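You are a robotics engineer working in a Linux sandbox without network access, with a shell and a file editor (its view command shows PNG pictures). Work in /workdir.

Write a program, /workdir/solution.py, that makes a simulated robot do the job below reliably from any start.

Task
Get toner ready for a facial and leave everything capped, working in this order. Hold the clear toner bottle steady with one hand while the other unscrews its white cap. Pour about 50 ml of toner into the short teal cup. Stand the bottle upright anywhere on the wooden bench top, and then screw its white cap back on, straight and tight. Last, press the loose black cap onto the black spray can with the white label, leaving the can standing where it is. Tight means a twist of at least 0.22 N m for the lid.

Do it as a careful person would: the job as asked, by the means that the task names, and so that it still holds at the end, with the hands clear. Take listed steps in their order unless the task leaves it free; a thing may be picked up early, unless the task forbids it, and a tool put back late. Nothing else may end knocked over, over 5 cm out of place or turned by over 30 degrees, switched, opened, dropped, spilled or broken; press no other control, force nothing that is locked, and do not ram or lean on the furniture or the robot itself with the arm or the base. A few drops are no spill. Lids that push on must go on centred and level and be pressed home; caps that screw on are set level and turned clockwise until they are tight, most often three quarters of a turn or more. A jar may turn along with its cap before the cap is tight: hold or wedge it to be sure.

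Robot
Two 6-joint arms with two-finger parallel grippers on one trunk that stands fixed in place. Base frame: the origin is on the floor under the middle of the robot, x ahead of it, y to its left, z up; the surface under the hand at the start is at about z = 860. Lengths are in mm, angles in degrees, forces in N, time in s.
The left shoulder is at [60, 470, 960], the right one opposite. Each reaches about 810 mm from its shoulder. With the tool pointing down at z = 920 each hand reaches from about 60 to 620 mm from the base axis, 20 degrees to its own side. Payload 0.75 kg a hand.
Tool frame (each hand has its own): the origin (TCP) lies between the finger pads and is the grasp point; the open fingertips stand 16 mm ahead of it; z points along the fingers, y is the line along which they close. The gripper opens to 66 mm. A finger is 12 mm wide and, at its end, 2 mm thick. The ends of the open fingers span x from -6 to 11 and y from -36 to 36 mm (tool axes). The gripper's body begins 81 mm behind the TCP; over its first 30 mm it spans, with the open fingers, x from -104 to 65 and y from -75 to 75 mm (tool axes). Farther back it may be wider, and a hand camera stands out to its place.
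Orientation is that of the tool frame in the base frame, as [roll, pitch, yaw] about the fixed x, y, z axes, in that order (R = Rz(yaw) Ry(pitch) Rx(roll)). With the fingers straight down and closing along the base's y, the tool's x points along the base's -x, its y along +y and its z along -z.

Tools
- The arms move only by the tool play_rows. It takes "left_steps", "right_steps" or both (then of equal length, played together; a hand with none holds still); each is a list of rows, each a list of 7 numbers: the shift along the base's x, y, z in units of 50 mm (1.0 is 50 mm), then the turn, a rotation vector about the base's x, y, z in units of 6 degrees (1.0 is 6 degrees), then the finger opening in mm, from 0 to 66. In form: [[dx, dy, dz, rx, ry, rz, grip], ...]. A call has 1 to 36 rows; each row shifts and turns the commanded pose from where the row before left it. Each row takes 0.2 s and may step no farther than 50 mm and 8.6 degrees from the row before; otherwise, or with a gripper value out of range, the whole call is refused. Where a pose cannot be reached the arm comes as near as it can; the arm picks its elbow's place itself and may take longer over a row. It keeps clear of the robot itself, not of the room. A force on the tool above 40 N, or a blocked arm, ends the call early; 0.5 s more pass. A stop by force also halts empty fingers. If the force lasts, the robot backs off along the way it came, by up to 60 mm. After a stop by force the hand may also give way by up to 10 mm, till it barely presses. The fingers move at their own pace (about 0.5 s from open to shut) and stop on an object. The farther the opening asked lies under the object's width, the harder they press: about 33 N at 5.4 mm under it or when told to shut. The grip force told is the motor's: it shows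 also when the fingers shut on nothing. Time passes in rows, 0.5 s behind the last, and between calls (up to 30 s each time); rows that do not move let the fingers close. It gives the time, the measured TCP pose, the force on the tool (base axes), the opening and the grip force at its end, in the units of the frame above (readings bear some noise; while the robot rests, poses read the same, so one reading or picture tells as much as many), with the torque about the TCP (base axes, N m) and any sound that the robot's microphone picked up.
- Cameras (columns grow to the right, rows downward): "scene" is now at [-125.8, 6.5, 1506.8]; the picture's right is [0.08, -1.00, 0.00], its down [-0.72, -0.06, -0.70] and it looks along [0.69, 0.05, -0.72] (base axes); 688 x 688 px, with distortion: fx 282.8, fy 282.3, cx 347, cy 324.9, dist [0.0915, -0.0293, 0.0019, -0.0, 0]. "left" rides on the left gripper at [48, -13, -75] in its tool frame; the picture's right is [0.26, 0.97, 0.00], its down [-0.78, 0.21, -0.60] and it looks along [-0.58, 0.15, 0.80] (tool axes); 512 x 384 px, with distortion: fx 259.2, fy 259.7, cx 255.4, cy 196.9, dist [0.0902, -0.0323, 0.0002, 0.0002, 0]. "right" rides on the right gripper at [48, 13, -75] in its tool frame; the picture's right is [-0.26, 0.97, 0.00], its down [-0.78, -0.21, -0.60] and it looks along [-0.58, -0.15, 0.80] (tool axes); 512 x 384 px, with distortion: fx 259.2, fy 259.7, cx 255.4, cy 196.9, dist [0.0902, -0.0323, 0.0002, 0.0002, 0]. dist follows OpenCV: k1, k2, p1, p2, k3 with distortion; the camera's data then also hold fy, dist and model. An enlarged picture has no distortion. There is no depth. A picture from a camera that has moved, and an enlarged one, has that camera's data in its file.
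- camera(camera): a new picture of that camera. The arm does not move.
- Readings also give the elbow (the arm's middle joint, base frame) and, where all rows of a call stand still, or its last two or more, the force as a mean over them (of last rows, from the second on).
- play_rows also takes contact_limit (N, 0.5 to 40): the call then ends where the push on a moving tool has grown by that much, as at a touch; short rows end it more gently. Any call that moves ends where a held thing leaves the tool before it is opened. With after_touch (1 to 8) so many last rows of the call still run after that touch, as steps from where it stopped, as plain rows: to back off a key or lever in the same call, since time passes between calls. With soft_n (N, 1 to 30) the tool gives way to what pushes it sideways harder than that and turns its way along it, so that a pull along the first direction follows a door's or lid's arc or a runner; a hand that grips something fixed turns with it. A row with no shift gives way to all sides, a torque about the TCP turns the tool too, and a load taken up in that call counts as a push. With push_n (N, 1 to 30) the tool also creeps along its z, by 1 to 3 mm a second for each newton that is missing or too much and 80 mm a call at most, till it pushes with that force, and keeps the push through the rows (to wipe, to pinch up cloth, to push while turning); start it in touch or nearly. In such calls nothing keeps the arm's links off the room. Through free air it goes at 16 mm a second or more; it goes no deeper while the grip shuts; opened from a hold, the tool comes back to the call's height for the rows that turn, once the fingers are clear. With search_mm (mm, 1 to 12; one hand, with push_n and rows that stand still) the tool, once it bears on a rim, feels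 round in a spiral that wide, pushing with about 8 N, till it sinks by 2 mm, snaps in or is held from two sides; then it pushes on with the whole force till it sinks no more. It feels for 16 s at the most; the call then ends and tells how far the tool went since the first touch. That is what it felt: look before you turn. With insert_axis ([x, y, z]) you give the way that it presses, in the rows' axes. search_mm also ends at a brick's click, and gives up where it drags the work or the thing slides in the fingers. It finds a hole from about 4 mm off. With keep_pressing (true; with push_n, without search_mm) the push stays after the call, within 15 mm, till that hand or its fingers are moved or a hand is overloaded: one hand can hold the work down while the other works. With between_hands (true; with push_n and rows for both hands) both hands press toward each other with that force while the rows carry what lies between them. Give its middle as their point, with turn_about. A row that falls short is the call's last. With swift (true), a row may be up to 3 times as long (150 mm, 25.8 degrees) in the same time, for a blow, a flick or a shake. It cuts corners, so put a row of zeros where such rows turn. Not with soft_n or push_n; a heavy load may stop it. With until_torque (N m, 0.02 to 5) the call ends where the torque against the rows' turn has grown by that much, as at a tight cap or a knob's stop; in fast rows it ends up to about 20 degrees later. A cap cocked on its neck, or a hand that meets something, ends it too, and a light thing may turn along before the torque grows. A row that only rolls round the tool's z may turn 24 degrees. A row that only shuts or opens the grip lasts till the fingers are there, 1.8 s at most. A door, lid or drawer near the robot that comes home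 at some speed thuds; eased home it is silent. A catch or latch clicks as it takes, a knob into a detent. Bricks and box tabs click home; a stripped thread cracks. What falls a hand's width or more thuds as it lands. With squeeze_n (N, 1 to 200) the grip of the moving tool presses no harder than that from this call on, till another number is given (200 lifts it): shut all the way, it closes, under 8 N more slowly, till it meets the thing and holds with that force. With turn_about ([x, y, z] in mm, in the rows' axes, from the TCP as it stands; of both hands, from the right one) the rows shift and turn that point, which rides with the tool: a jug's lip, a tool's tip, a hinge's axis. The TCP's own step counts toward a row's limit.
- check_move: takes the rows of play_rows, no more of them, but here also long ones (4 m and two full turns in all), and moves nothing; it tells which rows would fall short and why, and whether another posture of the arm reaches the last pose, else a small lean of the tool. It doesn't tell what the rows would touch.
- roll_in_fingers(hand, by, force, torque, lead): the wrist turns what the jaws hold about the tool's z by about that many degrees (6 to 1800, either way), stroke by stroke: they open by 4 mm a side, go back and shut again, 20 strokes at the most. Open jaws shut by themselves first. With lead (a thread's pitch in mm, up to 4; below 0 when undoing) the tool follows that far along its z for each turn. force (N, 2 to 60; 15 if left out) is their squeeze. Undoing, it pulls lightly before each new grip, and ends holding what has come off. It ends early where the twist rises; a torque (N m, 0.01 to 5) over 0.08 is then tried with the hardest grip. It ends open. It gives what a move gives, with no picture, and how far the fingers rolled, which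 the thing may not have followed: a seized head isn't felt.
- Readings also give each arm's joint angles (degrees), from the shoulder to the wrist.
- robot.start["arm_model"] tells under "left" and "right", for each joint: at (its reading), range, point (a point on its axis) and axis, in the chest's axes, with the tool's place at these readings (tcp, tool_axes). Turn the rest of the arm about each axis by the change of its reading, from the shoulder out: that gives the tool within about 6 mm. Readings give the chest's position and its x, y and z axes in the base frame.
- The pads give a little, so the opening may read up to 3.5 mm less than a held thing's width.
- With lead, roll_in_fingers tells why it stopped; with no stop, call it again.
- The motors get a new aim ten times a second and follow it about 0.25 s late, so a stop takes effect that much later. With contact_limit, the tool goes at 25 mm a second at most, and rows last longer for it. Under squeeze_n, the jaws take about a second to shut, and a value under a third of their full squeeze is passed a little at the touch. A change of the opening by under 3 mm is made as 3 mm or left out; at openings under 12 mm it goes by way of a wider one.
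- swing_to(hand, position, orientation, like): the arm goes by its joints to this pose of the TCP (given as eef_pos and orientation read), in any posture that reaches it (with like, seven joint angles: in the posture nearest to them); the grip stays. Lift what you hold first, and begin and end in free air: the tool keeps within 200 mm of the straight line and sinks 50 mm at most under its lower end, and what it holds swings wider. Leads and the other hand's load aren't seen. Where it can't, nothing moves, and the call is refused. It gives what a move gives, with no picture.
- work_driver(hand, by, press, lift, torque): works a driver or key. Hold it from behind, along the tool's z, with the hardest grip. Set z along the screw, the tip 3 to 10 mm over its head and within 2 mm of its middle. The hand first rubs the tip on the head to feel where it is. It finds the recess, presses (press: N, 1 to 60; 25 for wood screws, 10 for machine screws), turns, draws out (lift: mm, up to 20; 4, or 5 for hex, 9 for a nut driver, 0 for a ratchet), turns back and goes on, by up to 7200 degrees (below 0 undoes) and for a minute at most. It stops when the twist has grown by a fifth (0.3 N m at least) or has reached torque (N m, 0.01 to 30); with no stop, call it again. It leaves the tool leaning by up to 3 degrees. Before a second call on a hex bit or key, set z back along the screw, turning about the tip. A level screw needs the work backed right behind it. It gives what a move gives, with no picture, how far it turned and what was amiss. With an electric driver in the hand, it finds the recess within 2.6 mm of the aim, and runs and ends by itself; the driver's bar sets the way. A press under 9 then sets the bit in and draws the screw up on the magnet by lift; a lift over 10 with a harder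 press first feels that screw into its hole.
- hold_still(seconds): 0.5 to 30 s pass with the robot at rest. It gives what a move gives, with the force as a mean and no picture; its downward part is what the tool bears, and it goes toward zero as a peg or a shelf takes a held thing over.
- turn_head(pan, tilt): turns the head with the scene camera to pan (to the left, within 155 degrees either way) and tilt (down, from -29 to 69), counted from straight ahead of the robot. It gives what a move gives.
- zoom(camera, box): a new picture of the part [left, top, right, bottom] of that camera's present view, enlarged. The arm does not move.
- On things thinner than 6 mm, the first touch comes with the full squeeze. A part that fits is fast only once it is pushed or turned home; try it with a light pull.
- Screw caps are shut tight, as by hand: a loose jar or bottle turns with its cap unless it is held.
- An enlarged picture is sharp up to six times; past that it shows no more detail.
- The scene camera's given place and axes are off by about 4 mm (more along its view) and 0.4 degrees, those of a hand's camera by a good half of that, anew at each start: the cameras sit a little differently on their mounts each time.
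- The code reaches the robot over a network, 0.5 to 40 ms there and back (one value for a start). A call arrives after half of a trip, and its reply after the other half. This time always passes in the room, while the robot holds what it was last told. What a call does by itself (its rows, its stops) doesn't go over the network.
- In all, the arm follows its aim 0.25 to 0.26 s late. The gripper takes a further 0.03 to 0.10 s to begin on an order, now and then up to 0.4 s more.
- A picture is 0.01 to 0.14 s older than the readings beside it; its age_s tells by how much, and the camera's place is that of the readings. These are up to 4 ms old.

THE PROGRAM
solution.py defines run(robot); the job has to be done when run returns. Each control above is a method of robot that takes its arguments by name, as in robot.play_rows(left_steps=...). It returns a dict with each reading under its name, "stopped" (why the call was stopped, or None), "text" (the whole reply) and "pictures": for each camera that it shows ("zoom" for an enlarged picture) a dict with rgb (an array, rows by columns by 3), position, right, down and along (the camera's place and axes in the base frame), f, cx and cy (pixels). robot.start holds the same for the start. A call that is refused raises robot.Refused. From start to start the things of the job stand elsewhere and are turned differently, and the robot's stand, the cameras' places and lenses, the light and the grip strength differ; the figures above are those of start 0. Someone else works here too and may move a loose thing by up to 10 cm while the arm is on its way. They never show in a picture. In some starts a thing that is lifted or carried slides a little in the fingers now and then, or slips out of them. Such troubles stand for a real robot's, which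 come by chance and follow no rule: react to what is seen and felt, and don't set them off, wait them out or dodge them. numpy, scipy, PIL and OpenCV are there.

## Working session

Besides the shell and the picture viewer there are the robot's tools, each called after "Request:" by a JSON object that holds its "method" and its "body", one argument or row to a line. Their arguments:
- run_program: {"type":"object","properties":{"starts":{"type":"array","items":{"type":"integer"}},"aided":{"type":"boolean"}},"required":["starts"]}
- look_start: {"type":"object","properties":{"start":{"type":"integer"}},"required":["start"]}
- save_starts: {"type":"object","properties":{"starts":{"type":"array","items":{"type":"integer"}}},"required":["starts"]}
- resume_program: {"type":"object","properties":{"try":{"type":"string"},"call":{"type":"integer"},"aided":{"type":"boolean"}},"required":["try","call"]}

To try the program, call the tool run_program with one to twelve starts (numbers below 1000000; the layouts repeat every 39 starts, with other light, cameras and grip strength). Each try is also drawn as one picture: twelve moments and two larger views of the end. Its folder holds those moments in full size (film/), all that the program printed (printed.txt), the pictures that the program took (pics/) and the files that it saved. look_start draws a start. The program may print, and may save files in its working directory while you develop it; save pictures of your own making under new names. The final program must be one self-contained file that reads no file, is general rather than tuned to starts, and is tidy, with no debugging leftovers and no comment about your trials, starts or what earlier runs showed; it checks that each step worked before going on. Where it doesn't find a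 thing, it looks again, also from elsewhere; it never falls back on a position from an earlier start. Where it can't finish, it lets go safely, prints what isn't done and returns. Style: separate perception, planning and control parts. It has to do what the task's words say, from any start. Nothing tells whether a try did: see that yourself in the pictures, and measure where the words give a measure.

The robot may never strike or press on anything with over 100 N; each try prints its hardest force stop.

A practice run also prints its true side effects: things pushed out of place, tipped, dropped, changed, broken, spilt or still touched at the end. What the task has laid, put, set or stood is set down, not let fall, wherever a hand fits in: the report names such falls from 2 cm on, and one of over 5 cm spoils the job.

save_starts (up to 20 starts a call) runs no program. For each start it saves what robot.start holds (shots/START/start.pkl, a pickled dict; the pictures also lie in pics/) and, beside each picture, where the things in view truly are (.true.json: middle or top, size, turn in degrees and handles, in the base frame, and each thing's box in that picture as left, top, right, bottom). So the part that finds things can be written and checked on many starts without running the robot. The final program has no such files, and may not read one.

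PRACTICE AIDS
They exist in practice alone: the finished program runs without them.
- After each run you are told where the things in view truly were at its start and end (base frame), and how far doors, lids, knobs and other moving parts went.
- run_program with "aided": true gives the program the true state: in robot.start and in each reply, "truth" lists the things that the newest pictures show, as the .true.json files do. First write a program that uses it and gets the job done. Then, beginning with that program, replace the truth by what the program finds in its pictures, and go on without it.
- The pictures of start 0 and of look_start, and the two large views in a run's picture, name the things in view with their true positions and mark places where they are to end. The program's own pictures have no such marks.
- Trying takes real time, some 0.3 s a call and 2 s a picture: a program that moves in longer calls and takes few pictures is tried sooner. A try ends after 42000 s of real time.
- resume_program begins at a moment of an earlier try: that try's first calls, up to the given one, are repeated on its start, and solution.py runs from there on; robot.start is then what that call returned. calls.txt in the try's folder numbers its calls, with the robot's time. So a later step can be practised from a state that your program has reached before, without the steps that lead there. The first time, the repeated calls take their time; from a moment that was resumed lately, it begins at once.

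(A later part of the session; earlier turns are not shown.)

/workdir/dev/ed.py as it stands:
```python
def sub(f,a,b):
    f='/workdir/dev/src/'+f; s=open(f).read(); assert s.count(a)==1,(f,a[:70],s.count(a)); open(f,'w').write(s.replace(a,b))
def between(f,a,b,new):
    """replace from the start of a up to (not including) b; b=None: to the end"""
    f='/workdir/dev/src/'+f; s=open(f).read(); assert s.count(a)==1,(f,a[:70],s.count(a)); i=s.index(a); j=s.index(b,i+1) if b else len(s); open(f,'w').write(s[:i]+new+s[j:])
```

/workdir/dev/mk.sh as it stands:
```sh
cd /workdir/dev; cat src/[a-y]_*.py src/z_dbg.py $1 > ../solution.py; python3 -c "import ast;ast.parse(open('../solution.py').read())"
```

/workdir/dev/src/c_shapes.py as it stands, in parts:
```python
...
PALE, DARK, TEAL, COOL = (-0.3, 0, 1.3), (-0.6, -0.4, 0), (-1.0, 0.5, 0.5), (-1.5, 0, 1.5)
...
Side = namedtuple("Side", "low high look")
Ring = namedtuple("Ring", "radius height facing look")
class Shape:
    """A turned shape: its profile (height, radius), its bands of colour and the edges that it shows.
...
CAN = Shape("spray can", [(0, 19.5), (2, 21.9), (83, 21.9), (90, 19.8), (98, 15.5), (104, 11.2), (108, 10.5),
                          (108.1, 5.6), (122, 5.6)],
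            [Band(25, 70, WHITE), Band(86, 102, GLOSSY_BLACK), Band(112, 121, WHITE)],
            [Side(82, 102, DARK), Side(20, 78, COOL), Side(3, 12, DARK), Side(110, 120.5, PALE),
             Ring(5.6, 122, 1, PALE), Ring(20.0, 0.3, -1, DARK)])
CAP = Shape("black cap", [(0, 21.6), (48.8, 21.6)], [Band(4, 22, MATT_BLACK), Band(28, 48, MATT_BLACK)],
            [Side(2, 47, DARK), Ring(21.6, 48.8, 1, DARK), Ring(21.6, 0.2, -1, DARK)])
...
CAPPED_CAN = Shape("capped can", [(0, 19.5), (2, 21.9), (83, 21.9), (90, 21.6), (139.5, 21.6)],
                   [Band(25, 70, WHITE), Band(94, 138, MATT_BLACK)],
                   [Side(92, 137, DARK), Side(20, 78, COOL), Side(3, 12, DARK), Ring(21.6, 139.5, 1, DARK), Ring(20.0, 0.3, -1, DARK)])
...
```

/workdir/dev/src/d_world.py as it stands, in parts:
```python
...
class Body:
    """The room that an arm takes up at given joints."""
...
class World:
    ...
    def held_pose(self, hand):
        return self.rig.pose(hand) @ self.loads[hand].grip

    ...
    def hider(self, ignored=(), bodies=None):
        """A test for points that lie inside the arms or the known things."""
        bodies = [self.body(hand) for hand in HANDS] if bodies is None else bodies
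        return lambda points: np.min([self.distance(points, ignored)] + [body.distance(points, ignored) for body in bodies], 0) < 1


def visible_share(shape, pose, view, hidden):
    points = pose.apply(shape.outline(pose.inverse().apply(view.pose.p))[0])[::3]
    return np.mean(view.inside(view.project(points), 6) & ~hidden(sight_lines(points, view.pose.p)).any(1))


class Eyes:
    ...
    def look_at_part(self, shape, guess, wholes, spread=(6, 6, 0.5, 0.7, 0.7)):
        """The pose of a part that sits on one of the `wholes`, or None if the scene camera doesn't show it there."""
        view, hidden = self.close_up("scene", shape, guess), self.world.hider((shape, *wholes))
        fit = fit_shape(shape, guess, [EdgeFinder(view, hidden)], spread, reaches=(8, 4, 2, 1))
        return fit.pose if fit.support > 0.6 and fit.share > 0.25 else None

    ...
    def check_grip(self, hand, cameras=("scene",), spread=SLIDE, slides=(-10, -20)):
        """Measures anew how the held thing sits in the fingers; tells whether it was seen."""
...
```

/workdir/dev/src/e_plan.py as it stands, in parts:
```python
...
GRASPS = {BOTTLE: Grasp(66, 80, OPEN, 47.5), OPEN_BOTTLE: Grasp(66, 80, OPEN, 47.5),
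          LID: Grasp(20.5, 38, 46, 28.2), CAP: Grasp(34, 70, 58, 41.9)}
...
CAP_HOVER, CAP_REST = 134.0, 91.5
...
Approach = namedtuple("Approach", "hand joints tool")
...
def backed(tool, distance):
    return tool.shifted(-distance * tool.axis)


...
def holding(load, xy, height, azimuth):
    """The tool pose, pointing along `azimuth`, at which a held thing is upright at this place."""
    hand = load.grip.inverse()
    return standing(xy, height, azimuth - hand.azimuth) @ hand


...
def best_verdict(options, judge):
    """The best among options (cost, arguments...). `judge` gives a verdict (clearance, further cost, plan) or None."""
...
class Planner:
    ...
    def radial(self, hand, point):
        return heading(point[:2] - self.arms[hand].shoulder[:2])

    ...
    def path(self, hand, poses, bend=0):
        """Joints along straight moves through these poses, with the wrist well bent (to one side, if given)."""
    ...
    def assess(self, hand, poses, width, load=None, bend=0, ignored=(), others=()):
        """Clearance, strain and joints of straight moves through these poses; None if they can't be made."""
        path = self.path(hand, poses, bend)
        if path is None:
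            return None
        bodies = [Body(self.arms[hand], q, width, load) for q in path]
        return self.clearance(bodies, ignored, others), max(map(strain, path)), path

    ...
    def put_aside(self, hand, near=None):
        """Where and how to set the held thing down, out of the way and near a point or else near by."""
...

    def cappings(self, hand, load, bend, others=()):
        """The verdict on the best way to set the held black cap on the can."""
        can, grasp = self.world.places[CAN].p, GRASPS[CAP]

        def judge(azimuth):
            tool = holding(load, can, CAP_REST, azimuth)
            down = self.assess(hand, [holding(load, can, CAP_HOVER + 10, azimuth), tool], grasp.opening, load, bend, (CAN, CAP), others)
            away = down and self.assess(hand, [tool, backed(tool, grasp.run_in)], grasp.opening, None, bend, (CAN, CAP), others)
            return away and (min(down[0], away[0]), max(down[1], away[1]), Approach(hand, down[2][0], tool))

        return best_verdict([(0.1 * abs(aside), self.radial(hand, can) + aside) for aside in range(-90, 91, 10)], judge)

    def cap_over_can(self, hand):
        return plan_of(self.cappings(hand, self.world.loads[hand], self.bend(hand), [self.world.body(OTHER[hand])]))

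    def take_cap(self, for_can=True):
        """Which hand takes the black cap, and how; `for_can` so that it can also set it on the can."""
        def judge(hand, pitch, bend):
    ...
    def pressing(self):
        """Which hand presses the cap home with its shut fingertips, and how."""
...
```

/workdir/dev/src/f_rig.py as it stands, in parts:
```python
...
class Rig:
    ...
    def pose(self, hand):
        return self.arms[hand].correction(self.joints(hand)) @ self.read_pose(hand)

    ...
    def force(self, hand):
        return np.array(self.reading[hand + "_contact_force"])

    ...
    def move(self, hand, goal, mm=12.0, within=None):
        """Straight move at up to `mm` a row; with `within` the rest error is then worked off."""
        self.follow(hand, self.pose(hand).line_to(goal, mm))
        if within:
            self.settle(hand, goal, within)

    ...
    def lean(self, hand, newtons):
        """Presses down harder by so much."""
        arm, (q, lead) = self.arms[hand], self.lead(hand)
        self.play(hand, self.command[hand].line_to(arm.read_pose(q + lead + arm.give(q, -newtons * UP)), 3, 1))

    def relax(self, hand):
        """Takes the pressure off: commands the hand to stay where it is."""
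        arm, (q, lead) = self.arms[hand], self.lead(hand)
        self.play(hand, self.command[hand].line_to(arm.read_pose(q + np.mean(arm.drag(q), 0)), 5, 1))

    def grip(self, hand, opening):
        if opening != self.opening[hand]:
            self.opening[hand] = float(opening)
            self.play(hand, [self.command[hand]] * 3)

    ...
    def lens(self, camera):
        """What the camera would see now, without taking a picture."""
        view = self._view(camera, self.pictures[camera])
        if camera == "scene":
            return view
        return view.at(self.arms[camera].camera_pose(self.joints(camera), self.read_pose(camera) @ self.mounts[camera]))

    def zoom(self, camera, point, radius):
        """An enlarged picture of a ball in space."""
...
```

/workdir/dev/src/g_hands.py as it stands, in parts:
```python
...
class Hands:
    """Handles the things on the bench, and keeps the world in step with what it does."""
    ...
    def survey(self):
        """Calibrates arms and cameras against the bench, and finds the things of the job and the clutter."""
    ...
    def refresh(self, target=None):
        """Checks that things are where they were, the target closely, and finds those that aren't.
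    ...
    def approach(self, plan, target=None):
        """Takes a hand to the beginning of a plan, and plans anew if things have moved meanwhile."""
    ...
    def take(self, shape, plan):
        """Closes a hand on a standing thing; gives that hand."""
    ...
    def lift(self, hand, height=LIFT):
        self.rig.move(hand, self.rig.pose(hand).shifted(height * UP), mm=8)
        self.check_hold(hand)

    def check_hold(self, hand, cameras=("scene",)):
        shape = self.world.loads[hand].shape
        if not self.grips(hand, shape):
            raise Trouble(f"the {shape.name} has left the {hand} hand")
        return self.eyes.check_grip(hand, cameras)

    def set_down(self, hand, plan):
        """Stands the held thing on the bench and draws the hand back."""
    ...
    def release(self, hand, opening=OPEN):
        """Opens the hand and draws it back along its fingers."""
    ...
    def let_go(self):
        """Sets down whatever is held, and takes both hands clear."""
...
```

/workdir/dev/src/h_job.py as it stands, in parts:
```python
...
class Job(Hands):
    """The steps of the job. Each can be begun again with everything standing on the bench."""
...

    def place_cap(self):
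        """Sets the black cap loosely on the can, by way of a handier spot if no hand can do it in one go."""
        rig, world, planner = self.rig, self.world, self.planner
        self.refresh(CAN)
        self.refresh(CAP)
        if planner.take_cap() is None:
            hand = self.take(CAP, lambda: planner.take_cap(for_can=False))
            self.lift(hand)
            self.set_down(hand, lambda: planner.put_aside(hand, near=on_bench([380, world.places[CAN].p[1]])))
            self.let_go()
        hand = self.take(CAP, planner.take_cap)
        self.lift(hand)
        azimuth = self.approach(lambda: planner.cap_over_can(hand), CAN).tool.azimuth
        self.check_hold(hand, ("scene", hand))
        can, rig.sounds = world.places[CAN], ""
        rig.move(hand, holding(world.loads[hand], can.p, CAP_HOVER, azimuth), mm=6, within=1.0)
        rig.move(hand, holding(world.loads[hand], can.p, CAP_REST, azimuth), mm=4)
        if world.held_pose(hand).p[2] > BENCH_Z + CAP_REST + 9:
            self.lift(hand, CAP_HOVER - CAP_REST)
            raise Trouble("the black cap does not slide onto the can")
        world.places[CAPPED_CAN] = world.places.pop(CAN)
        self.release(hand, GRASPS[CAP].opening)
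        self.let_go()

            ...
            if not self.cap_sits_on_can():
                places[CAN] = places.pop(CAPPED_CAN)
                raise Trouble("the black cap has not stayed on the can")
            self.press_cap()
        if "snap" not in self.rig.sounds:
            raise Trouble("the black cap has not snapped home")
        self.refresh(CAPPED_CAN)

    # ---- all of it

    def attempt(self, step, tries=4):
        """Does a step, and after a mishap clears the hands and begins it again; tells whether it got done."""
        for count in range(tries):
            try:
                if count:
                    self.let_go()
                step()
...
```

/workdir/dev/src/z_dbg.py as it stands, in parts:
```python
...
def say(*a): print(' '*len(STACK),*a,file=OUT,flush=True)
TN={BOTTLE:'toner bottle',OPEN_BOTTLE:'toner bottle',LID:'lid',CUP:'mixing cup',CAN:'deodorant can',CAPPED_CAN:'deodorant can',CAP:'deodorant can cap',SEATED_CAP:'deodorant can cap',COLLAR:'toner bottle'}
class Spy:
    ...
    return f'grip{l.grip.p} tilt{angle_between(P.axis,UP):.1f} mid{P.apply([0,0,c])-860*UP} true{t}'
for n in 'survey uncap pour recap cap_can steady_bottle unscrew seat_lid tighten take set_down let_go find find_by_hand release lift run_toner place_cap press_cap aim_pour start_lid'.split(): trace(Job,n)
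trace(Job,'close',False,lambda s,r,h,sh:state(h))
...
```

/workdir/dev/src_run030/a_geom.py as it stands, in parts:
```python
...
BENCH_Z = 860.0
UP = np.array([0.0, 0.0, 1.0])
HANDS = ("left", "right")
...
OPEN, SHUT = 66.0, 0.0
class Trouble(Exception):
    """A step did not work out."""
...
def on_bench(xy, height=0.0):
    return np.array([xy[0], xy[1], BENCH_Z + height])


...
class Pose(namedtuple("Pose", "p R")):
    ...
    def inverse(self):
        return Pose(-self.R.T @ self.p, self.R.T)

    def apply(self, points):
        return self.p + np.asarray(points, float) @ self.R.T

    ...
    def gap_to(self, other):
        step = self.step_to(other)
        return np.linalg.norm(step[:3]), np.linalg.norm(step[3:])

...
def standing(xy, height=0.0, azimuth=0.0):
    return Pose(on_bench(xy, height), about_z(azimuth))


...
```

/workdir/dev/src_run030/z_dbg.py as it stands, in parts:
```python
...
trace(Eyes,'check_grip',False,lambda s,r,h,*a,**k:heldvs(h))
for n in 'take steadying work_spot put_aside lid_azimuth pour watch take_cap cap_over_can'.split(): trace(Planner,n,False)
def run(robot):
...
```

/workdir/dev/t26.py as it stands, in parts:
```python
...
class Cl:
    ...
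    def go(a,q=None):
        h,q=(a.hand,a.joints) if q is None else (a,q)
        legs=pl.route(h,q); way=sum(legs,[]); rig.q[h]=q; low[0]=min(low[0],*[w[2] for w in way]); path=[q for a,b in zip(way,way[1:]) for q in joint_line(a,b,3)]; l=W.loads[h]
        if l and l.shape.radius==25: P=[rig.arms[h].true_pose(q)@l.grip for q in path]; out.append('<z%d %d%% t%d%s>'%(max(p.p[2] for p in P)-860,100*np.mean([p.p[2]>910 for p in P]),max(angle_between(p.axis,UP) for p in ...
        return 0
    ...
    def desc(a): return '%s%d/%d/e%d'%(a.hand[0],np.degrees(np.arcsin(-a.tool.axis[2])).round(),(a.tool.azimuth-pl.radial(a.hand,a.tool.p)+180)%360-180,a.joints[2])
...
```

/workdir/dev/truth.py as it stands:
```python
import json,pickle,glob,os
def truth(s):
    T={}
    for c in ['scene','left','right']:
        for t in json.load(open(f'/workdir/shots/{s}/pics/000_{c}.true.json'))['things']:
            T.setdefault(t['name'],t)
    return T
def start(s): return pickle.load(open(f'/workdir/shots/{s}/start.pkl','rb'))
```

```bash
cd /workdir/dev; cat ed.py; grep -n "SEATED_CAP\|FINGERTIP\|pressing\|CAPPED_CAN" src/*.py t26.py | cut -c1-160; sed -n 1,295p src/a_geom.py | grep -n "def \|class " | head -70
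```

```text
def sub(f,a,b):
    f='/workdir/dev/src/'+f; s=open(f).read(); assert s.count(a)==1,(f,a[:70],s.count(a)); open(f,'w').write(s.replace(a,b))
def between(f,a,b,new):
    """replace from the start of a up to (not including) b; b=None: to the end"""
    f='/workdir/dev/src/'+f; s=open(f).read(); assert s.count(a)==1,(f,a[:70],s.count(a)); i=s.index(a); j=s.index(b,i+1) if b else len(s); open(f,'w').write(s[:i]+new+s[j:])
src/c_shapes.py:98:SEATED_CAP = Shape("seated cap", [(0, 21.6), (48.8, 21.6)], [], [Side(8, 47, DARK), Ring(21.6, 48.8, 1, DARK)])
src/c_shapes.py:99:CAPPED_CAN = Shape("capped can", [(0, 19.5), (2, 21.9), (83, 21.9), (90, 21.6), (139.5, 21.6)],
src/e_plan.py:12:FINGERTIP = np.array([6.0, 0.0, 16.0])  # where the shut fingers touch what lies under them
src/e_plan.py:409:    def pressing(self):
src/e_plan.py:411:        top = self.world.places[CAPPED_CAN].apply([0, 0, CAPPED_CAN.height])
src/e_plan.py:415:            tool = Pose(top - axes @ FINGERTIP, axes)
src/e_plan.py:416:            verdict = self.assess(hand, [tool.shifted(LIFT * UP), tool], SHUT, ignored=(CAPPED_CAN,))
src/h_job.py:252:        world.places[CAPPED_CAN] = world.places.pop(CAN)
src/h_job.py:258:        found = self.note(CAPPED_CAN, places[CAPPED_CAN]) or self.find(CAPPED_CAN)
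src/h_job.py:259:        return found and self.eyes.look_at_part(SEATED_CAP, places[CAPPED_CAN].shifted(CAP_REST * UP), (CAPPED_CAN,), (2, 2, 1, 1, 1))
src/h_job.py:264:        way = self.approach(self.planner.pressing, CAPPED_CAN)
src/h_job.py:282:        if CAPPED_CAN not in places:
src/h_job.py:286:                places[CAN] = places.pop(CAPPED_CAN)
src/h_job.py:291:        self.refresh(CAPPED_CAN)
src/h_job.py:309:                 (self.recap, "screwing the white cap back on"), (self.cap_can, "pressing the black cap onto the can")]
src/z_dbg.py:7:TN={BOTTLE:'toner bottle',OPEN_BOTTLE:'toner bottle',LID:'lid',CUP:'mixing cup',CAN:'deodorant can',CAPPED_CAN:'deodorant can',CAP:'deodorant can
src/z_dbg.py:75:for n in 'take steadying work_spot put_aside lid_azimuth pour watch take_cap cap_over_can pressing'.split(): trace(Planner,n,False)
t26.py:61:        W.loads[h]=None; W.places[CAPPED_CAN]=W.places.pop(CAN); to(h,a.tool); back(h,70); go(h,park); st='press'; a=pl.pressing(); go(a); out.append(
21:class Trouble(Exception):
25:class Stopped(Trouble):
33:def unit(v):
38:def turn(vector):
43:def turn_vector(matrix):
47:def turn_between(a, b):
53:def angle_between(a, b):
57:def about_y(angle):
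62:def about_z(angle):
67:def heading(v):
71:def on_bench(xy, height=0.0):
75:def box_distance(excess):
80:def tool_axes(azimuth, pitch, roll=0.0):
85:class Pose(namedtuple("Pose", "p R")):
88:    def __matmul__(self, other):
91:    def inverse(self):
94:    def apply(self, points):
97:    def shifted(self, shift):
100:    def turned(self, rotation, pivot):
103:    def step_to(self, other):
107:    def gap_to(self, other):
111:    def line_to(self, other, mm=20.0, degrees=5.0):
118:    def axis(self):
122:    def azimuth(self):
127:def small_motion(x):
131:def standing(xy, height=0.0, azimuth=0.0):
135:def joint_line(a, b, step):
140:class Arm:
147:    def __init__(self, start, hand):
164:    def chain(self, q):
174:    def read_pose(self, q):
177:    def unread(self, read_pose, near):
182:    def _base(self, error):
186:    def true_pose(self, q, error=None):
190:    def correction(self, q, error=None):
194:    def camera_pose(self, q, given, error=None):
198:    def drag(self, q):
208:    def give(self, q, force):
214:    def postures(self, pose, margin=3.0):
235:    def solve(self, pose, near, margin=3.0):
238:    def trace(self, poses, start, jump=30.0, margin=3.0):
249:class View:
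252:    def __init__(self, picture, pose=None):
263:    def at(self, pose):
266:    def project(self, points):
276:    def inside(self, pixels, border=1.0):
279:    def rays(self, pixels):
285:    def sample(self, points, image=None):
292:def meet_level(origin, rays, z):
```

```bash
cd /workdir/dev
python3 - <<'E'
from ed import *
between('c_shapes.py','SEATED_CAP = ','CAPPED_CAN = ','''CAP_RIM = Shape("black cap's rim", [(0, 21.6), (20, 21.6)], [], [Side(2, 18, DARK), Ring(21.6, 1.1, -1, DARK)])
''')
sub('e_plan.py','''FINGERTIP = np.array([6.0, 0.0, 16.0])  # where the shut fingers touch what lies under them
''','')
between('e_plan.py','\n    def pressing(self):',None,'\n\n')
between('e_plan.py','    def cappings(self','    def cap_over_can','''    def cappings(self, hand, load, bend, others=()):
        """The verdict on the best way to set the held black cap on the can, if possible with its rim in view."""
        can, grasp, scene = self.world.places[CAN].p, GRASPS[CAP], self.rig.lens("scene")

        def judge(azimuth):
            tool = holding(load, can, CAP_REST, azimuth)
            down = self.assess(hand, [holding(load, can, CAP_HOVER + 6, azimuth), tool], grasp.opening, load, bend, (CAN, CAP), others)
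            away = down and self.assess(hand, [tool, backed(tool, grasp.run_in)], grasp.opening, None, bend, (CAN, CAP), others)
            if away is None:
                return None
            body = Body(self.arms[hand], down[2][0], grasp.width)
            seen = visible_share(CAP_RIM, standing(can, CAP_HOVER + 6), scene, self.world.hider((CAP,), [body]))
            return min(down[0], away[0]), max(down[1], away[1]) + 20 * max(0, 0.5 - seen), Approach(hand, down[2][0], tool)

        return best_verdict([(0.1 * abs(aside), self.radial(hand, can) + aside) for aside in range(-90, 91, 10)], judge)

''')
sub('g_hands.py','''        return self.eyes.check_grip(hand, cameras)
''','''        if shape is not CAP:  # black between black fingers, it doesn't show well enough
            self.eyes.check_grip(hand, cameras)
''')
between('h_job.py','    def place_cap(self):','    # ---- all of it','''    def fetch_cap(self):
        """Takes the black cap, by way of a handier spot if no hand can bring it to the can in one go; gives the hand."""
        planner = self.planner
        self.refresh(CAN)
        self.refresh(CAP)
        if planner.take_cap() is None:
            hand = self.take(CAP, lambda: planner.take_cap(for_can=False))
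            self.lift(hand)
            self.set_down(hand, lambda: planner.put_aside(hand, near=on_bench([380, self.world.places[CAN].p[1]])))
            self.let_go()
        hand = self.take(CAP, planner.take_cap)
        self.lift(hand)
        return hand

    def aim_cap(self, hand, azimuth):
        """Holds the black cap over the can; gives the point to aim at so that, by eye, it is centred."""
        can = self.world.places[CAN].p
        self.rig.move(hand, holding(self.world.loads[hand], can, CAP_HOVER, azimuth), mm=6, within=1.0)
        self.check_hold(hand)
        held = self.world.held_pose(hand)
        rim = self.eyes.look_at_part(CAP_RIM, held, (CAP,), (3, 3, 0.3, 0.3, 0.3))
        return can + held.p - rim.p if rim and rim.gap_to(held)[0] < 6 else can

    def press_cap(self, hand):
        """Presses the held cap down harder and harder; tells whether it has snapped home."""
        rig = self.rig
        with suppress(Stopped):
            for _ in range(18):
                if "snap" in rig.sounds or np.linalg.norm(rig.force(hand)) > 35:
                    break
                rig.lean(hand, 2.5)
            rig.relax(hand)
        return "snap" in rig.sounds

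    def fit_cap(self, hand):
        """Sets the black cap on the can and presses it home, a little to one side if it doesn't catch."""
        rig, world = self.rig, self.world
        azimuth = self.approach(lambda: self.planner.cap_over_can(hand), CAN).tool.azimuth
        aim, rig.sounds = self.aim_cap(hand, azimuth), ""
        for aside in ((0, 0), (2.5, 0), (-2.5, 0), (1.2, 2.2), (1.2, -2.2), (-1.2, 2.2), (-1.2, -2.2), (5, 0)):
            rig.move(hand, holding(world.loads[hand], aim[:2] + aside, CAP_REST + 4, azimuth), mm=4, within=0.6)
            rig.move(hand, holding(world.loads[hand], aim[:2] + aside, CAP_REST, azimuth), mm=2)
            if world.held_pose(hand).p[2] > BENCH_Z + CAP_REST + 6:
                break
            if self.press_cap(hand):
                world.places[CAPPED_CAN], world.loads[hand] = world.places.pop(CAN), None
                return self.release(hand, GRASPS[CAP].opening)
            self.lift(hand, 4)
        self.lift(hand, CAP_HOVER - CAP_REST)
        raise Trouble("the black cap does not snap onto the can")

    def cap_can(self):
        if CAPPED_CAN not in self.world.places:
            self.let_go()
            self.fit_cap(self.fetch_cap())
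        self.let_go()
        self.refresh(CAPPED_CAN)

''')
sub('h_job.py','world.places[CAPPED_CAN], world.loads[hand] = world.places.pop(CAN), None','world.places[CAPPED_CAN] = world.places.pop(CAN)')
sub('z_dbg.py',"SEATED_CAP:'deodorant can cap'","CAP_RIM:'deodorant can cap'")
sub('z_dbg.py',"cap_over_can pressing'","cap_over_can'")
sub('z_dbg.py',"place_cap press_cap","fetch_cap fit_cap press_cap")
E
head -20 src/a_geom.py; sed -n 50,70p t26.py
```

```text
"""Toner for a facial: uncap the bottle, pour 50 ml, recap it, then cap the spray can.

Parts: geometry, perception, planning, control, and the job itself.
Lengths are in mm, angles in degrees, and all poses are in the robot's base frame.
"""
from collections import namedtuple

import cv2
import numpy as np
from scipy import ndimage
from scipy.optimize import brentq, least_squares
from scipy.spatial.transform import Rotation

BENCH_Z = 860.0
UP = np.array([0.0, 0.0, 1.0])
HANDS = ("left", "right")
OTHER = {"left": "right", "right": "left"}
OPEN, SHUT = 66.0, 0.0


        W.loads['left']=Load(OPEN_BOTTLE,W.loads['left'].grip); W.loads['right']=nominal_load(LID,90); rig.w['right']=28; lift('right',45)
        st='aside'; out.append('L%s'%put(pl.put_aside('right'))); back('right',45); go('right',park)
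        st='pour'; lift('left'); p=pl.pour(); out.append('P%d/%d h%d/%d'%((p.azimuth-pl.radial('left',p.cup.p)),p.side,p.heights[0],p.heights[4])); go(p)
        st='watch'; q=pl.watch(p); go('right',q); e=rig.lens('right').pose.p-p.cup.p-69*UP; out.append('E%d/%d'%(90-angle_between(e,UP),np.linalg.norm(e))); go('right',park)
        st='steady2'; steady(OPEN_BOTTLE); w=W.held_pose('left').p
        st='lid'; take(LID,pl.take('right',LID,(90,))); lift('right'); a=pl.lid_azimuth(w); go(a); out.append('e%d'%a.joints[2])
        W.loads=dict.fromkeys(HANDS); W.places[BOTTLE]=standing(w); rig.w=dict.fromkeys(HANDS,66.); back('left',80); go('right',park); go('left',park)
        st='cap'; a=pl.take_cap()
        if a is None:
            st='relay'; h=take(CAP,pl.take_cap(False)); lift(h); out.append('RELAY%s'%put(pl.put_aside(h,on_bench([380,W.places[CAN].p[1]])))); back(h,70); go(h,park); a=pl.take_cap()
        out.append(desc(a)); h=take(CAP,a); lift(h); st='can'; a=pl.cap_over_can(h); go(a); out.append(desc(a))
        W.loads[h]=None; W.places[CAPPED_CAN]=W.places.pop(CAN); to(h,a.tool); back(h,70); go(h,park); st='press'; a=pl.pressing(); go(a); out.append(desc(a))
    except (Trouble,TypeError,AttributeError) as e: out.append(f'FAIL {st} {e}'[:70]); out.append({k.name[-6:]:v.p[:2].round().tolist() for k,v in W.places.items()})
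    return out+['low%d'%low[0]]
if __name__=='__main__':
    for s in map(int,sys.argv[1:]):
        t=time.time(); print(s,*sim(s),'t%.0f'%(time.time()-t),flush=True)
```

```bash
cd /workdir/dev; python3 - <<'E'
from ed import *
sub('a_geom.py','from collections import namedtuple\n','from collections import namedtuple\nfrom contextlib import suppress\n')
s=open('t26.py').read().replace("; st='press'; a=pl.pressing(); go(a); out.append(desc(a))",""); open('t26.py','w').write(s)
E
cat > e24.py <<'E'
def peek(job,tag):
    W=job.world; can=(W.places.get(CAN) or W.places.get(CAPPED_CAN)).p
    job.rig.zoom('scene',can+90*UP,100); T=job.rig.robot.truth; a,b=T['deodorant can'],T['deodorant can cap']
    hs=[h for h in HANDS if W.loads[h]]
    say('PEEK',tag,'can',a['centre'],a.get('tilt'),'cap-can',np.array(b['centre'])-a['centre'],b['tilt'],b['foot_top_z'],'est',hs and W.held_pose(hs[0]).p-can)
_pc=Job.press_cap
def press_cap(self,hand):
    peek(self,'rest'); r=_pc(self,hand); peek(self,'pressed'); return r
Job.press_cap=press_cap
_ac=Job.aim_cap
def aim_cap(self,hand,az):
    r=_ac(self,hand,az); peek(self,'hover'); say('PEEK aim',r-self.world.places[CAN].p); return r
Job.aim_cap=aim_cap
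def release(self,hand,opening=OPEN):
    self.world.loads[hand]=None; self.rig.grip(hand,opening); peek(self,'opened'); t=self.rig.pose(hand); Hands.release(self,hand,opening); peek(self,'backed'); say('PEEK back',t.inverse().apply(self.rig.pose(hand).p))
Job.release=release
def _do(self):
    self.survey(); ok=self.attempt(self.cap_can,2); print('capped',ok); peek(self,'end')
Job.do=_do
E
sh mk.sh e24.py; python3 -c "import sys; sys.path.insert(0,'/workdir'); import solution" ; rm -f dbg.txt; timeout 500 python3 t26.py 7 15 14 6 | cut -c1-250
```

```text
7 Bl20/0/e146 <z30 0% t0> W[317 -60] L[ 317 -280] P0/1 h160/127 <z101 43% t0> E47/482 <z101 43% t0> W[317 -60] e56 r38/30/e130 r38/10/e61 low50 t9
15 Bl20/20/e142 <z30 0% t0> W[347 -80] L[ 367 -280] P0/1 h160/127 <z101 45% t0> E47/482 <z101 45% t0> W[347 -80] e56 r32/30/e127 r32/0/e47 low42 t7
14 Bl10/0/e129 <z30 0% t0> W[347 -80] L[ 367 -220] P0/1 h160/127 <z101 33% t0> E49/401 <z101 33% t0> W[347 -80] e56 r32/50/e102 r32/10/e51 low46 t6
6 Bl20/0/e158 <z30 0% t0> W[347 -80] L[ 367 -220] P0/1 h160/127 <z98 25% t0> E41/643 <z98 25% t0> W[347 -80] e56 r32/50/e102 r32/10/e50 low45 t7
```

Request:
{"method": "run_program", "body": {
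  "starts": [6,7,12,14,15,17,18,2],
  "aided": true
}}

```text
start 6: the program ran to its end; ended at 137 s after 112 calls; force stops 0; side effects: none; picture: runs/033_start6/film.png
truly, at the start (base frame, mm): toner bottle middle [357.0, 171.0, 929.0], turned -11.0 degrees; mixing cup middle [602.0, 412.0, 895.0], turned -20.0 degrees; deodorant can middle [504.0, 82.0, 921.0], turned 71.0 degrees; lid middle [357.0, 171.0, 992.0], turned -11.0 degrees; measuring jug middle [646.0, 223.0, 920.0], turned -80.0 degrees; cleaning sponge middle [595.0, -630.0, 877.0]
truly, at the end (base frame, mm): toner bottle middle [357.0, 171.0, 929.0], turned -11.0 degrees; mixing cup middle [602.0, 412.0, 895.0], turned -20.0 degrees; deodorant can middle [502.0, 79.0, 921.0], turned 71.0 degrees; lid middle [357.0, 171.0, 992.0], turned -11.0 degrees
truly, parts that move: battery tester switch turns from -7 (shut) to 7 (open) degrees: -7 at the start, -7 to -7 on the way, -7 at the end; battery tester bay spring contact slides from 0 (shut) to 3 (open) mm: -0 at the start, -0 to -0 on the way, -0 at the end; right bench top drawer slides from 0 (shut) to 343 (open) mm: 0 at the start, 0 to 0 on the way, 0 at the end; wax warmer dial turns from 0 (shut) to 180 (open) degrees: 0 at the start, 0 to 0 on the way, 0 at the end
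capped True

start 7: the program ran to its end; ended at 158 s after 124 calls; force stops 0; side effects: none; picture: runs/033_start7/film.png
truly, at the start (base frame, mm): toner bottle middle [291.0, 43.0, 929.0], turned -124.0 degrees; mixing cup middle [402.0, 399.0, 895.0], turned 74.0 degrees; deodorant can middle [513.0, 18.0, 921.0], turned 14.0 degrees; lid middle [291.0, 43.0, 992.0], turned -124.0 degrees; deodorant can cap middle [380.0, -150.0, 884.0], turned -90.0 degrees; measuring jug middle [596.0, 173.0, 920.0], turned -80.0 degrees; rinsing beaker middle [610.0, 30.0, 910.0], turned -90.0 degrees; wax spatula middle [600.0, -115.0, 861.0], turned -94.0 degrees; battery middle [650.0, 219.0, 885.0], turned -90.0 degrees; battery middle [650.0, 251.0, 885.0], turned -90.0 degrees; battery middle [650.0, 283.0, 885.0], turned -90.0 degrees
truly, at the end (base frame, mm): toner bottle middle [291.0, 43.0, 929.0], turned -124.0 degrees; mixing cup middle [402.0, 399.0, 895.0], turned 74.0 degrees; deodorant can middle [512.0, 21.0, 921.0], turned 13.0 degrees; cleaning sponge middle [545.0, -680.0, 877.0]
truly, parts that move: battery tester bay spring contact slides from 0 (shut) to 3 (open) mm: -0 at the start, -0 to -0 on the way, -0 at the end; battery tester switch turns from -7 (shut) to 7 (open) degrees: -7 at the start, -7 to -7 on the way, -7 at the end; electric toothbrush button slides from 0 (shut) to 3 (open) mm: -0 at the start, -0 to -0 on the way, -0 at the end; right bench top drawer slides from 0 (shut) to 343 (open) mm: 0 at the start, 0 to 0 on the way, 0 at the end; wax warmer dial turns from 0 (shut) to 180 (open) degrees: 0 at the start, 0 to 0 on the way, 0 at the end
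capped True

start 12: the program ran to its end; ended at 146 s after 124 calls; force stops 0; side effects: none; picture: runs/033_start12/film.png
truly, at the start (base frame, mm): toner bottle middle [324.0, 124.0, 929.0], turned -160.0 degrees; mixing cup middle [351.0, 451.0, 895.0], turned 158.0 degrees; care bench top top [660.0, 220.0, 860.0], turned -90.0 degrees; deodorant can middle [432.0, 161.0, 921.0], turned 161.0 degrees; lid middle [324.0, 124.0, 992.0], turned -160.0 degrees; cleaning sponge middle [545.0, -580.0, 877.0]; measuring jug middle [596.0, 273.0, 920.0], turned -80.0 degrees; right bench top drawer middle [438.0, -430.0, 736.0], slid to 0.0 (shut 0.0, open 343.0); rinsing beaker middle [610.0, 130.0, 910.0], turned -90.0 degrees
truly, at the end (base frame, mm): toner bottle middle [324.0, 124.0, 929.0], turned -160.0 degrees; mixing cup middle [351.0, 451.0, 895.0], turned 158.0 degrees; care bench top top [660.0, 220.0, 860.0], turned -90.0 degrees; deodorant can middle [429.0, 159.0, 921.0], turned 161.0 degrees; cleaning sponge middle [545.0, -580.0, 877.0]
truly, parts that move: right bench top drawer slides from 0 (shut) to 343 (open) mm: 0 at the start, 0 to 0 on the way, 0 at the end; battery tester switch turns from -7 (shut) to 7 (open) degrees: -7 at the start, -7 to -7 on the way, -7 at the end; battery tester bay spring contact slides from 0 (shut) to 3 (open) mm: -0 at the start, -0 to -0 on the way, -0 at the end; wax warmer dial turns from 0 (shut) to 180 (open) degrees: 0 at the start, 0 to 0 on the way, 0 at the end
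capped True

start 14: the program ran to its end; ended at 170 s after 137 calls; force stops 0; side effects: none; picture: runs/033_start14/film.png
truly, at the start (base frame, mm): toner bottle middle [470.0, 48.0, 929.0], turned -4.0 degrees; mixing cup middle [512.0, 272.0, 895.0], turned 87.0 degrees; care bench top top [710.0, 170.0, 860.0], turned -90.0 degrees; deodorant can middle [561.0, 27.0, 921.0], turned -51.0 degrees; lid middle [470.0, 48.0, 992.0], turned -4.0 degrees; deodorant can cap middle [430.0, -100.0, 884.0], turned -90.0 degrees; measuring jug middle [646.0, 223.0, 920.0], turned -80.0 degrees
truly, at the end (base frame, mm): toner bottle middle [470.0, 48.0, 929.0], turned -4.0 degrees; mixing cup middle [512.0, 272.0, 895.0], turned 87.0 degrees; deodorant can middle [559.0, 27.0, 921.0], turned -53.0 degrees
truly, parts that move: battery tester switch turns from -7 (shut) to 7 (open) degrees: -7 at the start, -7 to -7 on the way, -7 at the end; battery tester bay spring contact slides from 0 (shut) to 3 (open) mm: -0 at the start, -0 to -0 on the way, -0 at the end; right bench top drawer slides from 0 (shut) to 343 (open) mm: 0 at the start, 0 to 0 on the way, 0 at the end; wax warmer dial turns from 0 (shut) to 180 (open) degrees: 0 at the start, 0 to 0 on the way, 0 at the end; electric toothbrush button slides from 0 (shut) to 3 (open) mm: -0 at the start, -0 to -0 on the way, -0 at the end; brush washer button button slides from 0 (shut) to 3 (open) mm: -0 at the start, -0 to -0 on the way, -0 at the end
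capped True

start 15: the program ran to its end; ended at 148 s after 116 calls; force stops 0; side effects: none; picture: runs/033_start15/film.png
truly, at the start (base frame, mm): toner bottle middle [454.0, 210.0, 929.0], turned 23.0 degrees; mixing cup middle [400.0, 380.0, 895.0], turned -168.0 degrees; deodorant can middle [573.0, 31.0, 921.0], turned 136.0 degrees; lid middle [454.0, 210.0, 992.0], turned 23.0 degrees; deodorant can cap middle [430.0, -150.0, 884.0], turned -90.0 degrees; measuring jug middle [646.0, 173.0, 920.0], turned -80.0 degrees
truly, at the end (base frame, mm): toner bottle middle [454.0, 210.0, 929.0], turned 23.0 degrees; mixing cup middle [400.0, 380.0, 895.0], turned -168.0 degrees; deodorant can middle [575.0, 32.0, 921.0], turned 137.0 degrees; lid middle [454.0, 210.0, 992.0], turned 23.0 degrees
truly, parts that move: battery tester bay spring contact slides from 0 (shut) to 3 (open) mm: -0 at the start, -0 to -0 on the way, -0 at the end; battery tester switch turns from -7 (shut) to 7 (open) degrees: -7 at the start, -7 to -7 on the way, -7 at the end; right bench top drawer slides from 0 (shut) to 343 (open) mm: 0 at the start, 0 to 0 on the way, 0 at the end; wax warmer dial turns from 0 (shut) to 180 (open) degrees: 0 at the start, 0 to 0 on the way, 0 at the end; electric toothbrush button slides from 0 (shut) to 3 (open) mm: -0 at the start, -0 to -0 on the way, -0 at the end
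capped True

start 17: the program ran to its end; ended at 151 s after 127 calls; force stops 0; side effects: none; picture: runs/033_start17/film.png
truly, at the start (base frame, mm): toner bottle middle [443.0, 89.0, 929.0], turned -88.0 degrees; mixing cup middle [408.0, 331.0, 895.0], turned 157.0 degrees; deodorant can middle [385.0, 8.0, 921.0], turned -37.0 degrees; lid middle [443.0, 89.0, 992.0], turned -88.0 degrees; measuring jug middle [596.0, 223.0, 920.0], turned -80.0 degrees; deodorant can cap middle [380.0, -100.0, 884.0], turned -90.0 degrees; rinsing beaker middle [610.0, 80.0, 910.0], turned -90.0 degrees; cleaning sponge middle [545.0, -630.0, 877.0]; battery middle [650.0, 269.0, 885.0], turned -90.0 degrees; battery middle [650.0, 301.0, 885.0], turned -90.0 degrees; right bench top drawer middle [438.0, -480.0, 736.0], slid to 0.0 (shut 0.0, open 343.0)
truly, at the end (base frame, mm): toner bottle middle [443.0, 89.0, 929.0], turned -88.0 degrees; mixing cup middle [408.0, 331.0, 895.0], turned 157.0 degrees; deodorant can middle [383.0, 8.0, 921.0], turned -37.0 degrees; cleaning sponge middle [545.0, -630.0, 877.0]
truly, parts that move: right bench top drawer slides from 0 (shut) to 343 (open) mm: 0 at the start, 0 to 0 on the way, 0 at the end; battery tester switch turns from -7 (shut) to 7 (open) degrees: -7 at the start, -7 to -7 on the way, -7 at the end; battery tester bay spring contact slides from 0 (shut) to 3 (open) mm: -0 at the start, -0 to -0 on the way, -0 at the end; wax warmer dial turns from 0 (shut) to 180 (open) degrees: 0 at the start, 0 to 0 on the way, 0 at the end; electric toothbrush button slides from 0 (shut) to 3 (open) mm: -0 at the start, -0 to -0 on the way, -0 at the end
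capped True

start 18: the program ran to its end; ended at 144 s after 121 calls; force stops 0; side effects: none; picture: runs/033_start18/film.png
truly, at the start (base frame, mm): toner bottle middle [446.0, 71.0, 929.0], turned -86.0 degrees; mixing cup middle [368.0, 408.0, 895.0], turned -22.0 degrees; deodorant can middle [370.0, 20.0, 921.0], turned -132.0 degrees; lid middle [446.0, 71.0, 992.0], turned -86.0 degrees; deodorant can cap middle [430.0, -150.0, 884.0], turned -90.0 degrees; measuring jug middle [646.0, 173.0, 920.0], turned -80.0 degrees
truly, at the end (base frame, mm): toner bottle middle [446.0, 71.0, 929.0], turned -86.0 degrees; mixing cup middle [368.0, 408.0, 895.0], turned -22.0 degrees; deodorant can middle [368.0, 21.0, 921.0], turned -132.0 degrees
truly, parts that move: battery tester bay spring contact slides from 0 (shut) to 3 (open) mm: -0 at the start, -0 to -0 on the way, -0 at the end; battery tester switch turns from -7 (shut) to 7 (open) degrees: -7 at the start, -7 to -7 on the way, -7 at the end; right bench top drawer slides from 0 (shut) to 343 (open) mm: 0 at the start, 0 to 0 on the way, 0 at the end; wax warmer dial turns from 0 (shut) to 180 (open) degrees: 0 at the start, 0 to 0 on the way, 0 at the end
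capped True

start 2: the program ran to its end; ended at 145 s after 122 calls; force stops 0; side effects: none; picture: runs/033_start2/film.png
truly, at the start (base frame, mm): toner bottle middle [336.0, 114.0, 929.0], turned 137.0 degrees; mixing cup middle [401.0, 425.0, 895.0], turned 139.0 degrees; deodorant can middle [367.0, -35.0, 921.0], turned 56.0 degrees; lid middle [336.0, 114.0, 992.0], turned 137.0 degrees; measuring jug middle [596.0, 173.0, 920.0], turned -80.0 degrees; rinsing beaker middle [610.0, 30.0, 910.0], turned -90.0 degrees; deodorant can cap middle [380.0, -150.0, 884.0], turned -90.0 degrees; cleaning sponge middle [545.0, -680.0, 877.0]; battery middle [650.0, 219.0, 885.0], turned -90.0 degrees; battery middle [650.0, 251.0, 885.0], turned -90.0 degrees; battery middle [650.0, 283.0, 885.0], turned -90.0 degrees; face cloth middle [633.0, -442.0, 863.0], its own corners [[526.0, -345.0, 865.0], [534.0, -542.0, 863.0], [733.0, -535.0, 863.0], [725.0, -338.0, 864.0]], 100% lying open; right bench top drawer middle [438.0, -530.0, 736.0], slid to 0.0 (shut 0.0, open 343.0)
truly, at the end (base frame, mm): toner bottle middle [336.0, 114.0, 929.0], turned 137.0 degrees; mixing cup middle [401.0, 425.0, 895.0], turned 139.0 degrees; deodorant can middle [368.0, -35.0, 921.0], turned 55.0 degrees; cleaning sponge middle [545.0, -680.0, 877.0]
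truly, parts that move: right bench top drawer slides from 0 (shut) to 343 (open) mm: 0 at the start, 0 to 0 on the way, 0 at the end; battery tester bay spring contact slides from 0 (shut) to 3 (open) mm: -0 at the start, -0 to -0 on the way, -0 at the end; battery tester switch turns from -7 (shut) to 7 (open) degrees: -7 at the start, -7 to -7 on the way, -7 at the end; electric toothbrush head turns from 0 (shut) to 360 (open) degrees: -0 at the start, -0 to -0 on the way, -0 at the end; electric toothbrush button slides from 0 (shut) to 3 (open) mm: -0 at the start, -0 to -0 on the way, -0 at the end; wax warmer dial turns from 0 (shut) to 180 (open) degrees: 0 at the start, 0 to 0 on the way, 0 at the end
capped True
```

```bash
cd /workdir/dev; for s in 6 7 12 14 15 17 18 2; do echo == $s; grep "PEEK\|cap_over\|EXC" ../runs/033_start$s/dbg.txt | sed -E 's/ +/ /g; s/PEEK//' | cut -c1-130; grep -c lean ../runs/033_start$s/dbg.txt;  grep -A1 "heard" ../runs/033_start$s/dbg.txt | tail -1 | sed 's/.*F/F/'; done
```

```text
== 6
 L39 cap_over_can(left) -> left q[ 39. 20. 79. 11. 39. -23.] [508.3 83.4 124.2] az-51 
  hover can [504.0, 82.0, 921.0] 0 cap-can [-1. 0. 99.] 1 [995.0, 1045.0] est [ 0.7 -0.1 135.3]
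  aim [ 1.2 -1.4 0. ]
  rest can [503.0, 80.0, 921.0] 1 cap-can [ 1. 0. 56.] 2 [952.0, 1002.0] est [ 2.1 -1.8 92.3]
  pressed can [503.0, 79.0, 921.0] 1 cap-can [ 0. 0. 54.] 1 [950.0, 1000.0] est [ 1.2 -3.6 90.4]
  opened can [502.0, 79.0, 921.0] 0 cap-can [ 0. 0. 54.] 0 [950.0, 999.0] est []
  backed can [502.0, 79.0, 921.0] 0 cap-can [ 0. 0. 54.] 0 [950.0, 999.0] est []
  back [ -1.1 -0.2 -78.8]
  end can [502.0, 79.0, 921.0] 0 cap-can [ 0. 0. 54.] 0 [950.0, 999.0] est []
3
F[-1.5  1.3  9.2] w41.9 ff31.7 
== 7
 L40 cap_over_can(right) -> right q[ 43. 32. 63. 20. 36. -27.] [513.6 14.2 124.8] az57 
  hover can [513.0, 18.0, 921.0] 0 cap-can [-1. 1. 99.] 1 [995.0, 1044.0] est [ 0.3 0.6 134.6]
  aim [ 1. -0.2 0. ]
  rest can [512.0, 20.0, 921.0] 1 cap-can [ 0. -2. 56.] 1 [952.0, 1002.0] est [ 0. -0.2 91.5]
  pressed can [512.0, 20.0, 921.0] 0 cap-can [ 0. 0. 54.] 0 [950.0, 1000.0] est [-0. 1.8 90.1]
  opened can [512.0, 21.0, 921.0] 0 cap-can [ 0. 0. 54.] 0 [950.0, 999.0] est []
  backed can [512.0, 21.0, 921.0] 0 cap-can [ 0. 0. 54.] 0 [950.0, 999.0] est []
  back [ 1.2 -0.2 -79.4]
  end can [512.0, 21.0, 921.0] 0 cap-can [ 0. 0. 54.] 0 [950.0, 999.0] est []
6
F[-6.8 -1.7 15.5] w42.1 ff33.2 
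== 12
 L39 cap_over_can(left) -> left q[39. 7. 92. 0. 53. -1.] [439.8 157.8 124.8] az-39 
  hover can [432.0, 161.0, 921.0] 0 cap-can [ -1. -2. 100.] 1 [996.0, 1046.0] est [ -0.1 -0.2 135.8]
  aim [-1.1 1.8 -0. ]
  rest can [432.0, 161.0, 921.0] 0 cap-can [-2. -1. 57.] 1 [953.0, 1003.0] est [-0.9 1.8 92.7]
  pressed can [429.0, 160.0, 921.0] 0 cap-can [ 0. 0. 54.] 0 [950.0, 1000.0] est [-1.9 0.9 89.6]
  opened can [429.0, 159.0, 921.0] 0 cap-can [ 0. 0. 54.] 0 [950.0, 999.0] est []
  backed can [429.0, 159.0, 921.0] 0 cap-can [ 0. 0. 54.] 0 [950.0, 999.0] est []
  back [ -0.5 0.5 -78.1]
  end can [429.0, 159.0, 921.0] 0 cap-can [ 0. 0. 54.] 0 [950.0, 999.0] est []
6
F[-5.6  2.9 13.5] w42.6 ff32.9 
== 14
 L40 cap_over_can(right) -> right q[ 41. 41. 50. 22. 34. -19.] [559.4 32.1 126.1] az55 
  hover can [561.0, 27.0, 921.0] 0 cap-can [-2. 2. 99.] 1 [995.0, 1044.0] est [ 1. 1.1 134.5]
  aim [ 1.4 -1. 0. ]
  rest can [560.0, 27.0, 921.0] 0 cap-can [ 0. 0. 57.] 1 [953.0, 1003.0] est [ 2. -0.5 92.9]
  pressed can [558.0, 26.0, 921.0] 1 cap-can [ 0. 0. 54.] 1 [951.0, 1000.0] est [-0.4 -1.8 90.1]
  opened can [559.0, 27.0, 921.0] 0 cap-can [ 0. 0. 54.] 0 [950.0, 999.0] est []
  backed can [559.0, 27.0, 921.0] 0 cap-can [ 0. 0. 54.] 0 [950.0, 999.0] est []
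  back [ -0.7 -0.8 -78.1]
  end can [559.0, 27.0, 921.0] 0 cap-can [ 0. 0. 54.] 0 [950.0, 999.0] est []
13
F[-9.3 -6.2 17.8] w41.9 ff32.9 
== 15
 L40 cap_over_can(left) -> left q[ 47. 35. 60. -41. 36. 47.] [572.4 25.8 126.6] az-21 
  hover can [573.0, 31.0, 921.0] 0 cap-can [ 2. 0. 100.] 0 [996.0, 1046.0] est [ 0.2 -0.3 135.4]
  aim [0. 0. 0.]
  rest can [575.0, 32.0, 921.0] 1 cap-can [-1. 0. 57.] 0 [953.0, 1002.0] est [-0.3 -0.2 92. ]
  pressed can [575.0, 32.0, 921.0] 0 cap-can [ 0. 0. 54.] 0 [950.0, 1000.0] est [ 1. 0.9 89.2]
  opened can [575.0, 32.0, 921.0] 0 cap-can [ 0. 0. 54.] 0 [950.0, 999.0] est []
  backed can [575.0, 32.0, 921.0] 0 cap-can [ 0. 0. 54.] 0 [950.0, 999.0] est []
  back [ 1.6 -1.1 -76.6]
  end can [575.0, 32.0, 921.0] 0 cap-can [ 0. 0. 54.] 0 [950.0, 999.0] est []
7
F[-0.1 -0.2 18.7] w41.8 ff33.3 
== 17
 L40 cap_over_can(right) -> right q[56. 25. 64. -1. 63. -2.] [387.4 14.1 128.1] az56 
  hover can [385.0, 8.0, 921.0] 0 cap-can [-1. 2. 99.] 0 [996.0, 1045.0] est [ 0.3 -0.4 134.9]
  aim [ 0.3 -2.5 0. ]
  rest can [383.0, 8.0, 921.0] 0 cap-can [ 0. -1. 57.] 0 [953.0, 1002.0] est [-0.6 -3. 92.3]
  pressed can [383.0, 7.0, 921.0] 0 cap-can [ 0. 0. 54.] 0 [951.0, 1000.0] est [-0.9 -2.9 89.7]
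  opened can [383.0, 8.0, 921.0] 0 cap-can [ 0. 0. 54.] 0 [950.0, 999.0] est []
  backed can [383.0, 8.0, 921.0] 0 cap-can [ 0. 0. 54.] 0 [950.0, 999.0] est []
  back [ 0.9 -2.1 -77.5]
  end can [383.0, 8.0, 921.0] 0 cap-can [ 0. 0. 54.] 0 [950.0, 999.0] est []
12
F[ 4.1  4.6 23.7] w42.8 ff33.7 
== 18
 L40 cap_over_can(right) -> right q[55. 24. 66. 7. 60. -3.] [366. 22. 126.6] az58 
  hover can [370.0, 20.0, 921.0] 0 cap-can [-2. 1. 96.] 0 [993.0, 1042.0] est [ 0.2 -0.5 132.2]
  aim [-0.2 -1.4 0. ]
  rest can [368.0, 21.0, 921.0] 0 cap-can [ 0. 0. 55.] 0 [952.0, 1001.0] est [ 0.1 -0.3 91. ]
  pressed can [368.0, 21.0, 921.0] 0 cap-can [ 0. 0. 54.] 0 [950.0, 1000.0] est [-0.5 -0.9 89.8]
  opened can [368.0, 21.0, 921.0] 0 cap-can [ 0. 0. 54.] 0 [950.0, 999.0] est []
  backed can [368.0, 21.0, 921.0] 0 cap-can [ 0. 0. 54.] 0 [950.0, 999.0] est []
  back [ 0.4 -2.2 -79.1]
  end can [368.0, 21.0, 921.0] 0 cap-can [ 0. 0. 54.] 0 [950.0, 999.0] est []
5
F[ 4.9  8.4 19.2] w41.9 ff32.7 
== 2
 L40 cap_over_can(right) -> right q[56. 15. 80. -3. 55. -0.] [365.4 -35. 127.3] az55 
  hover can [367.0, -35.0, 921.0] 0 cap-can [-1. 2. 98.] 1 [995.0, 1044.0] est [ 0.9 -0.3 134.9]
  aim [ 0.9 -1.7 0. ]
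  rest can [365.0, -35.0, 921.0] 0 cap-can [ 2. 1. 59.] 1 [955.0, 1004.0] est [ 2.1 -1. 94.9]
  pressed can [367.0, -35.0, 921.0] 1 cap-can [-1. 0. 54.] 1 [950.0, 1000.0] est [ 1.6 -2.3 90.6]
  opened can [368.0, -35.0, 921.0] 0 cap-can [ 0. 0. 54.] 0 [950.0, 999.0] est []
  backed can [368.0, -35.0, 921.0] 0 cap-can [ 0. 0. 54.] 0 [950.0, 999.0] est []
  back [ 0.5 0.4 -77.2]
  end can [368.0, -35.0, 921.0] 0 cap-can [ 0. 0. 54.] 0 [950.0, 999.0] est []
7
F[ 4.1  3.4 10.1] w42.5 ff32.2 
```

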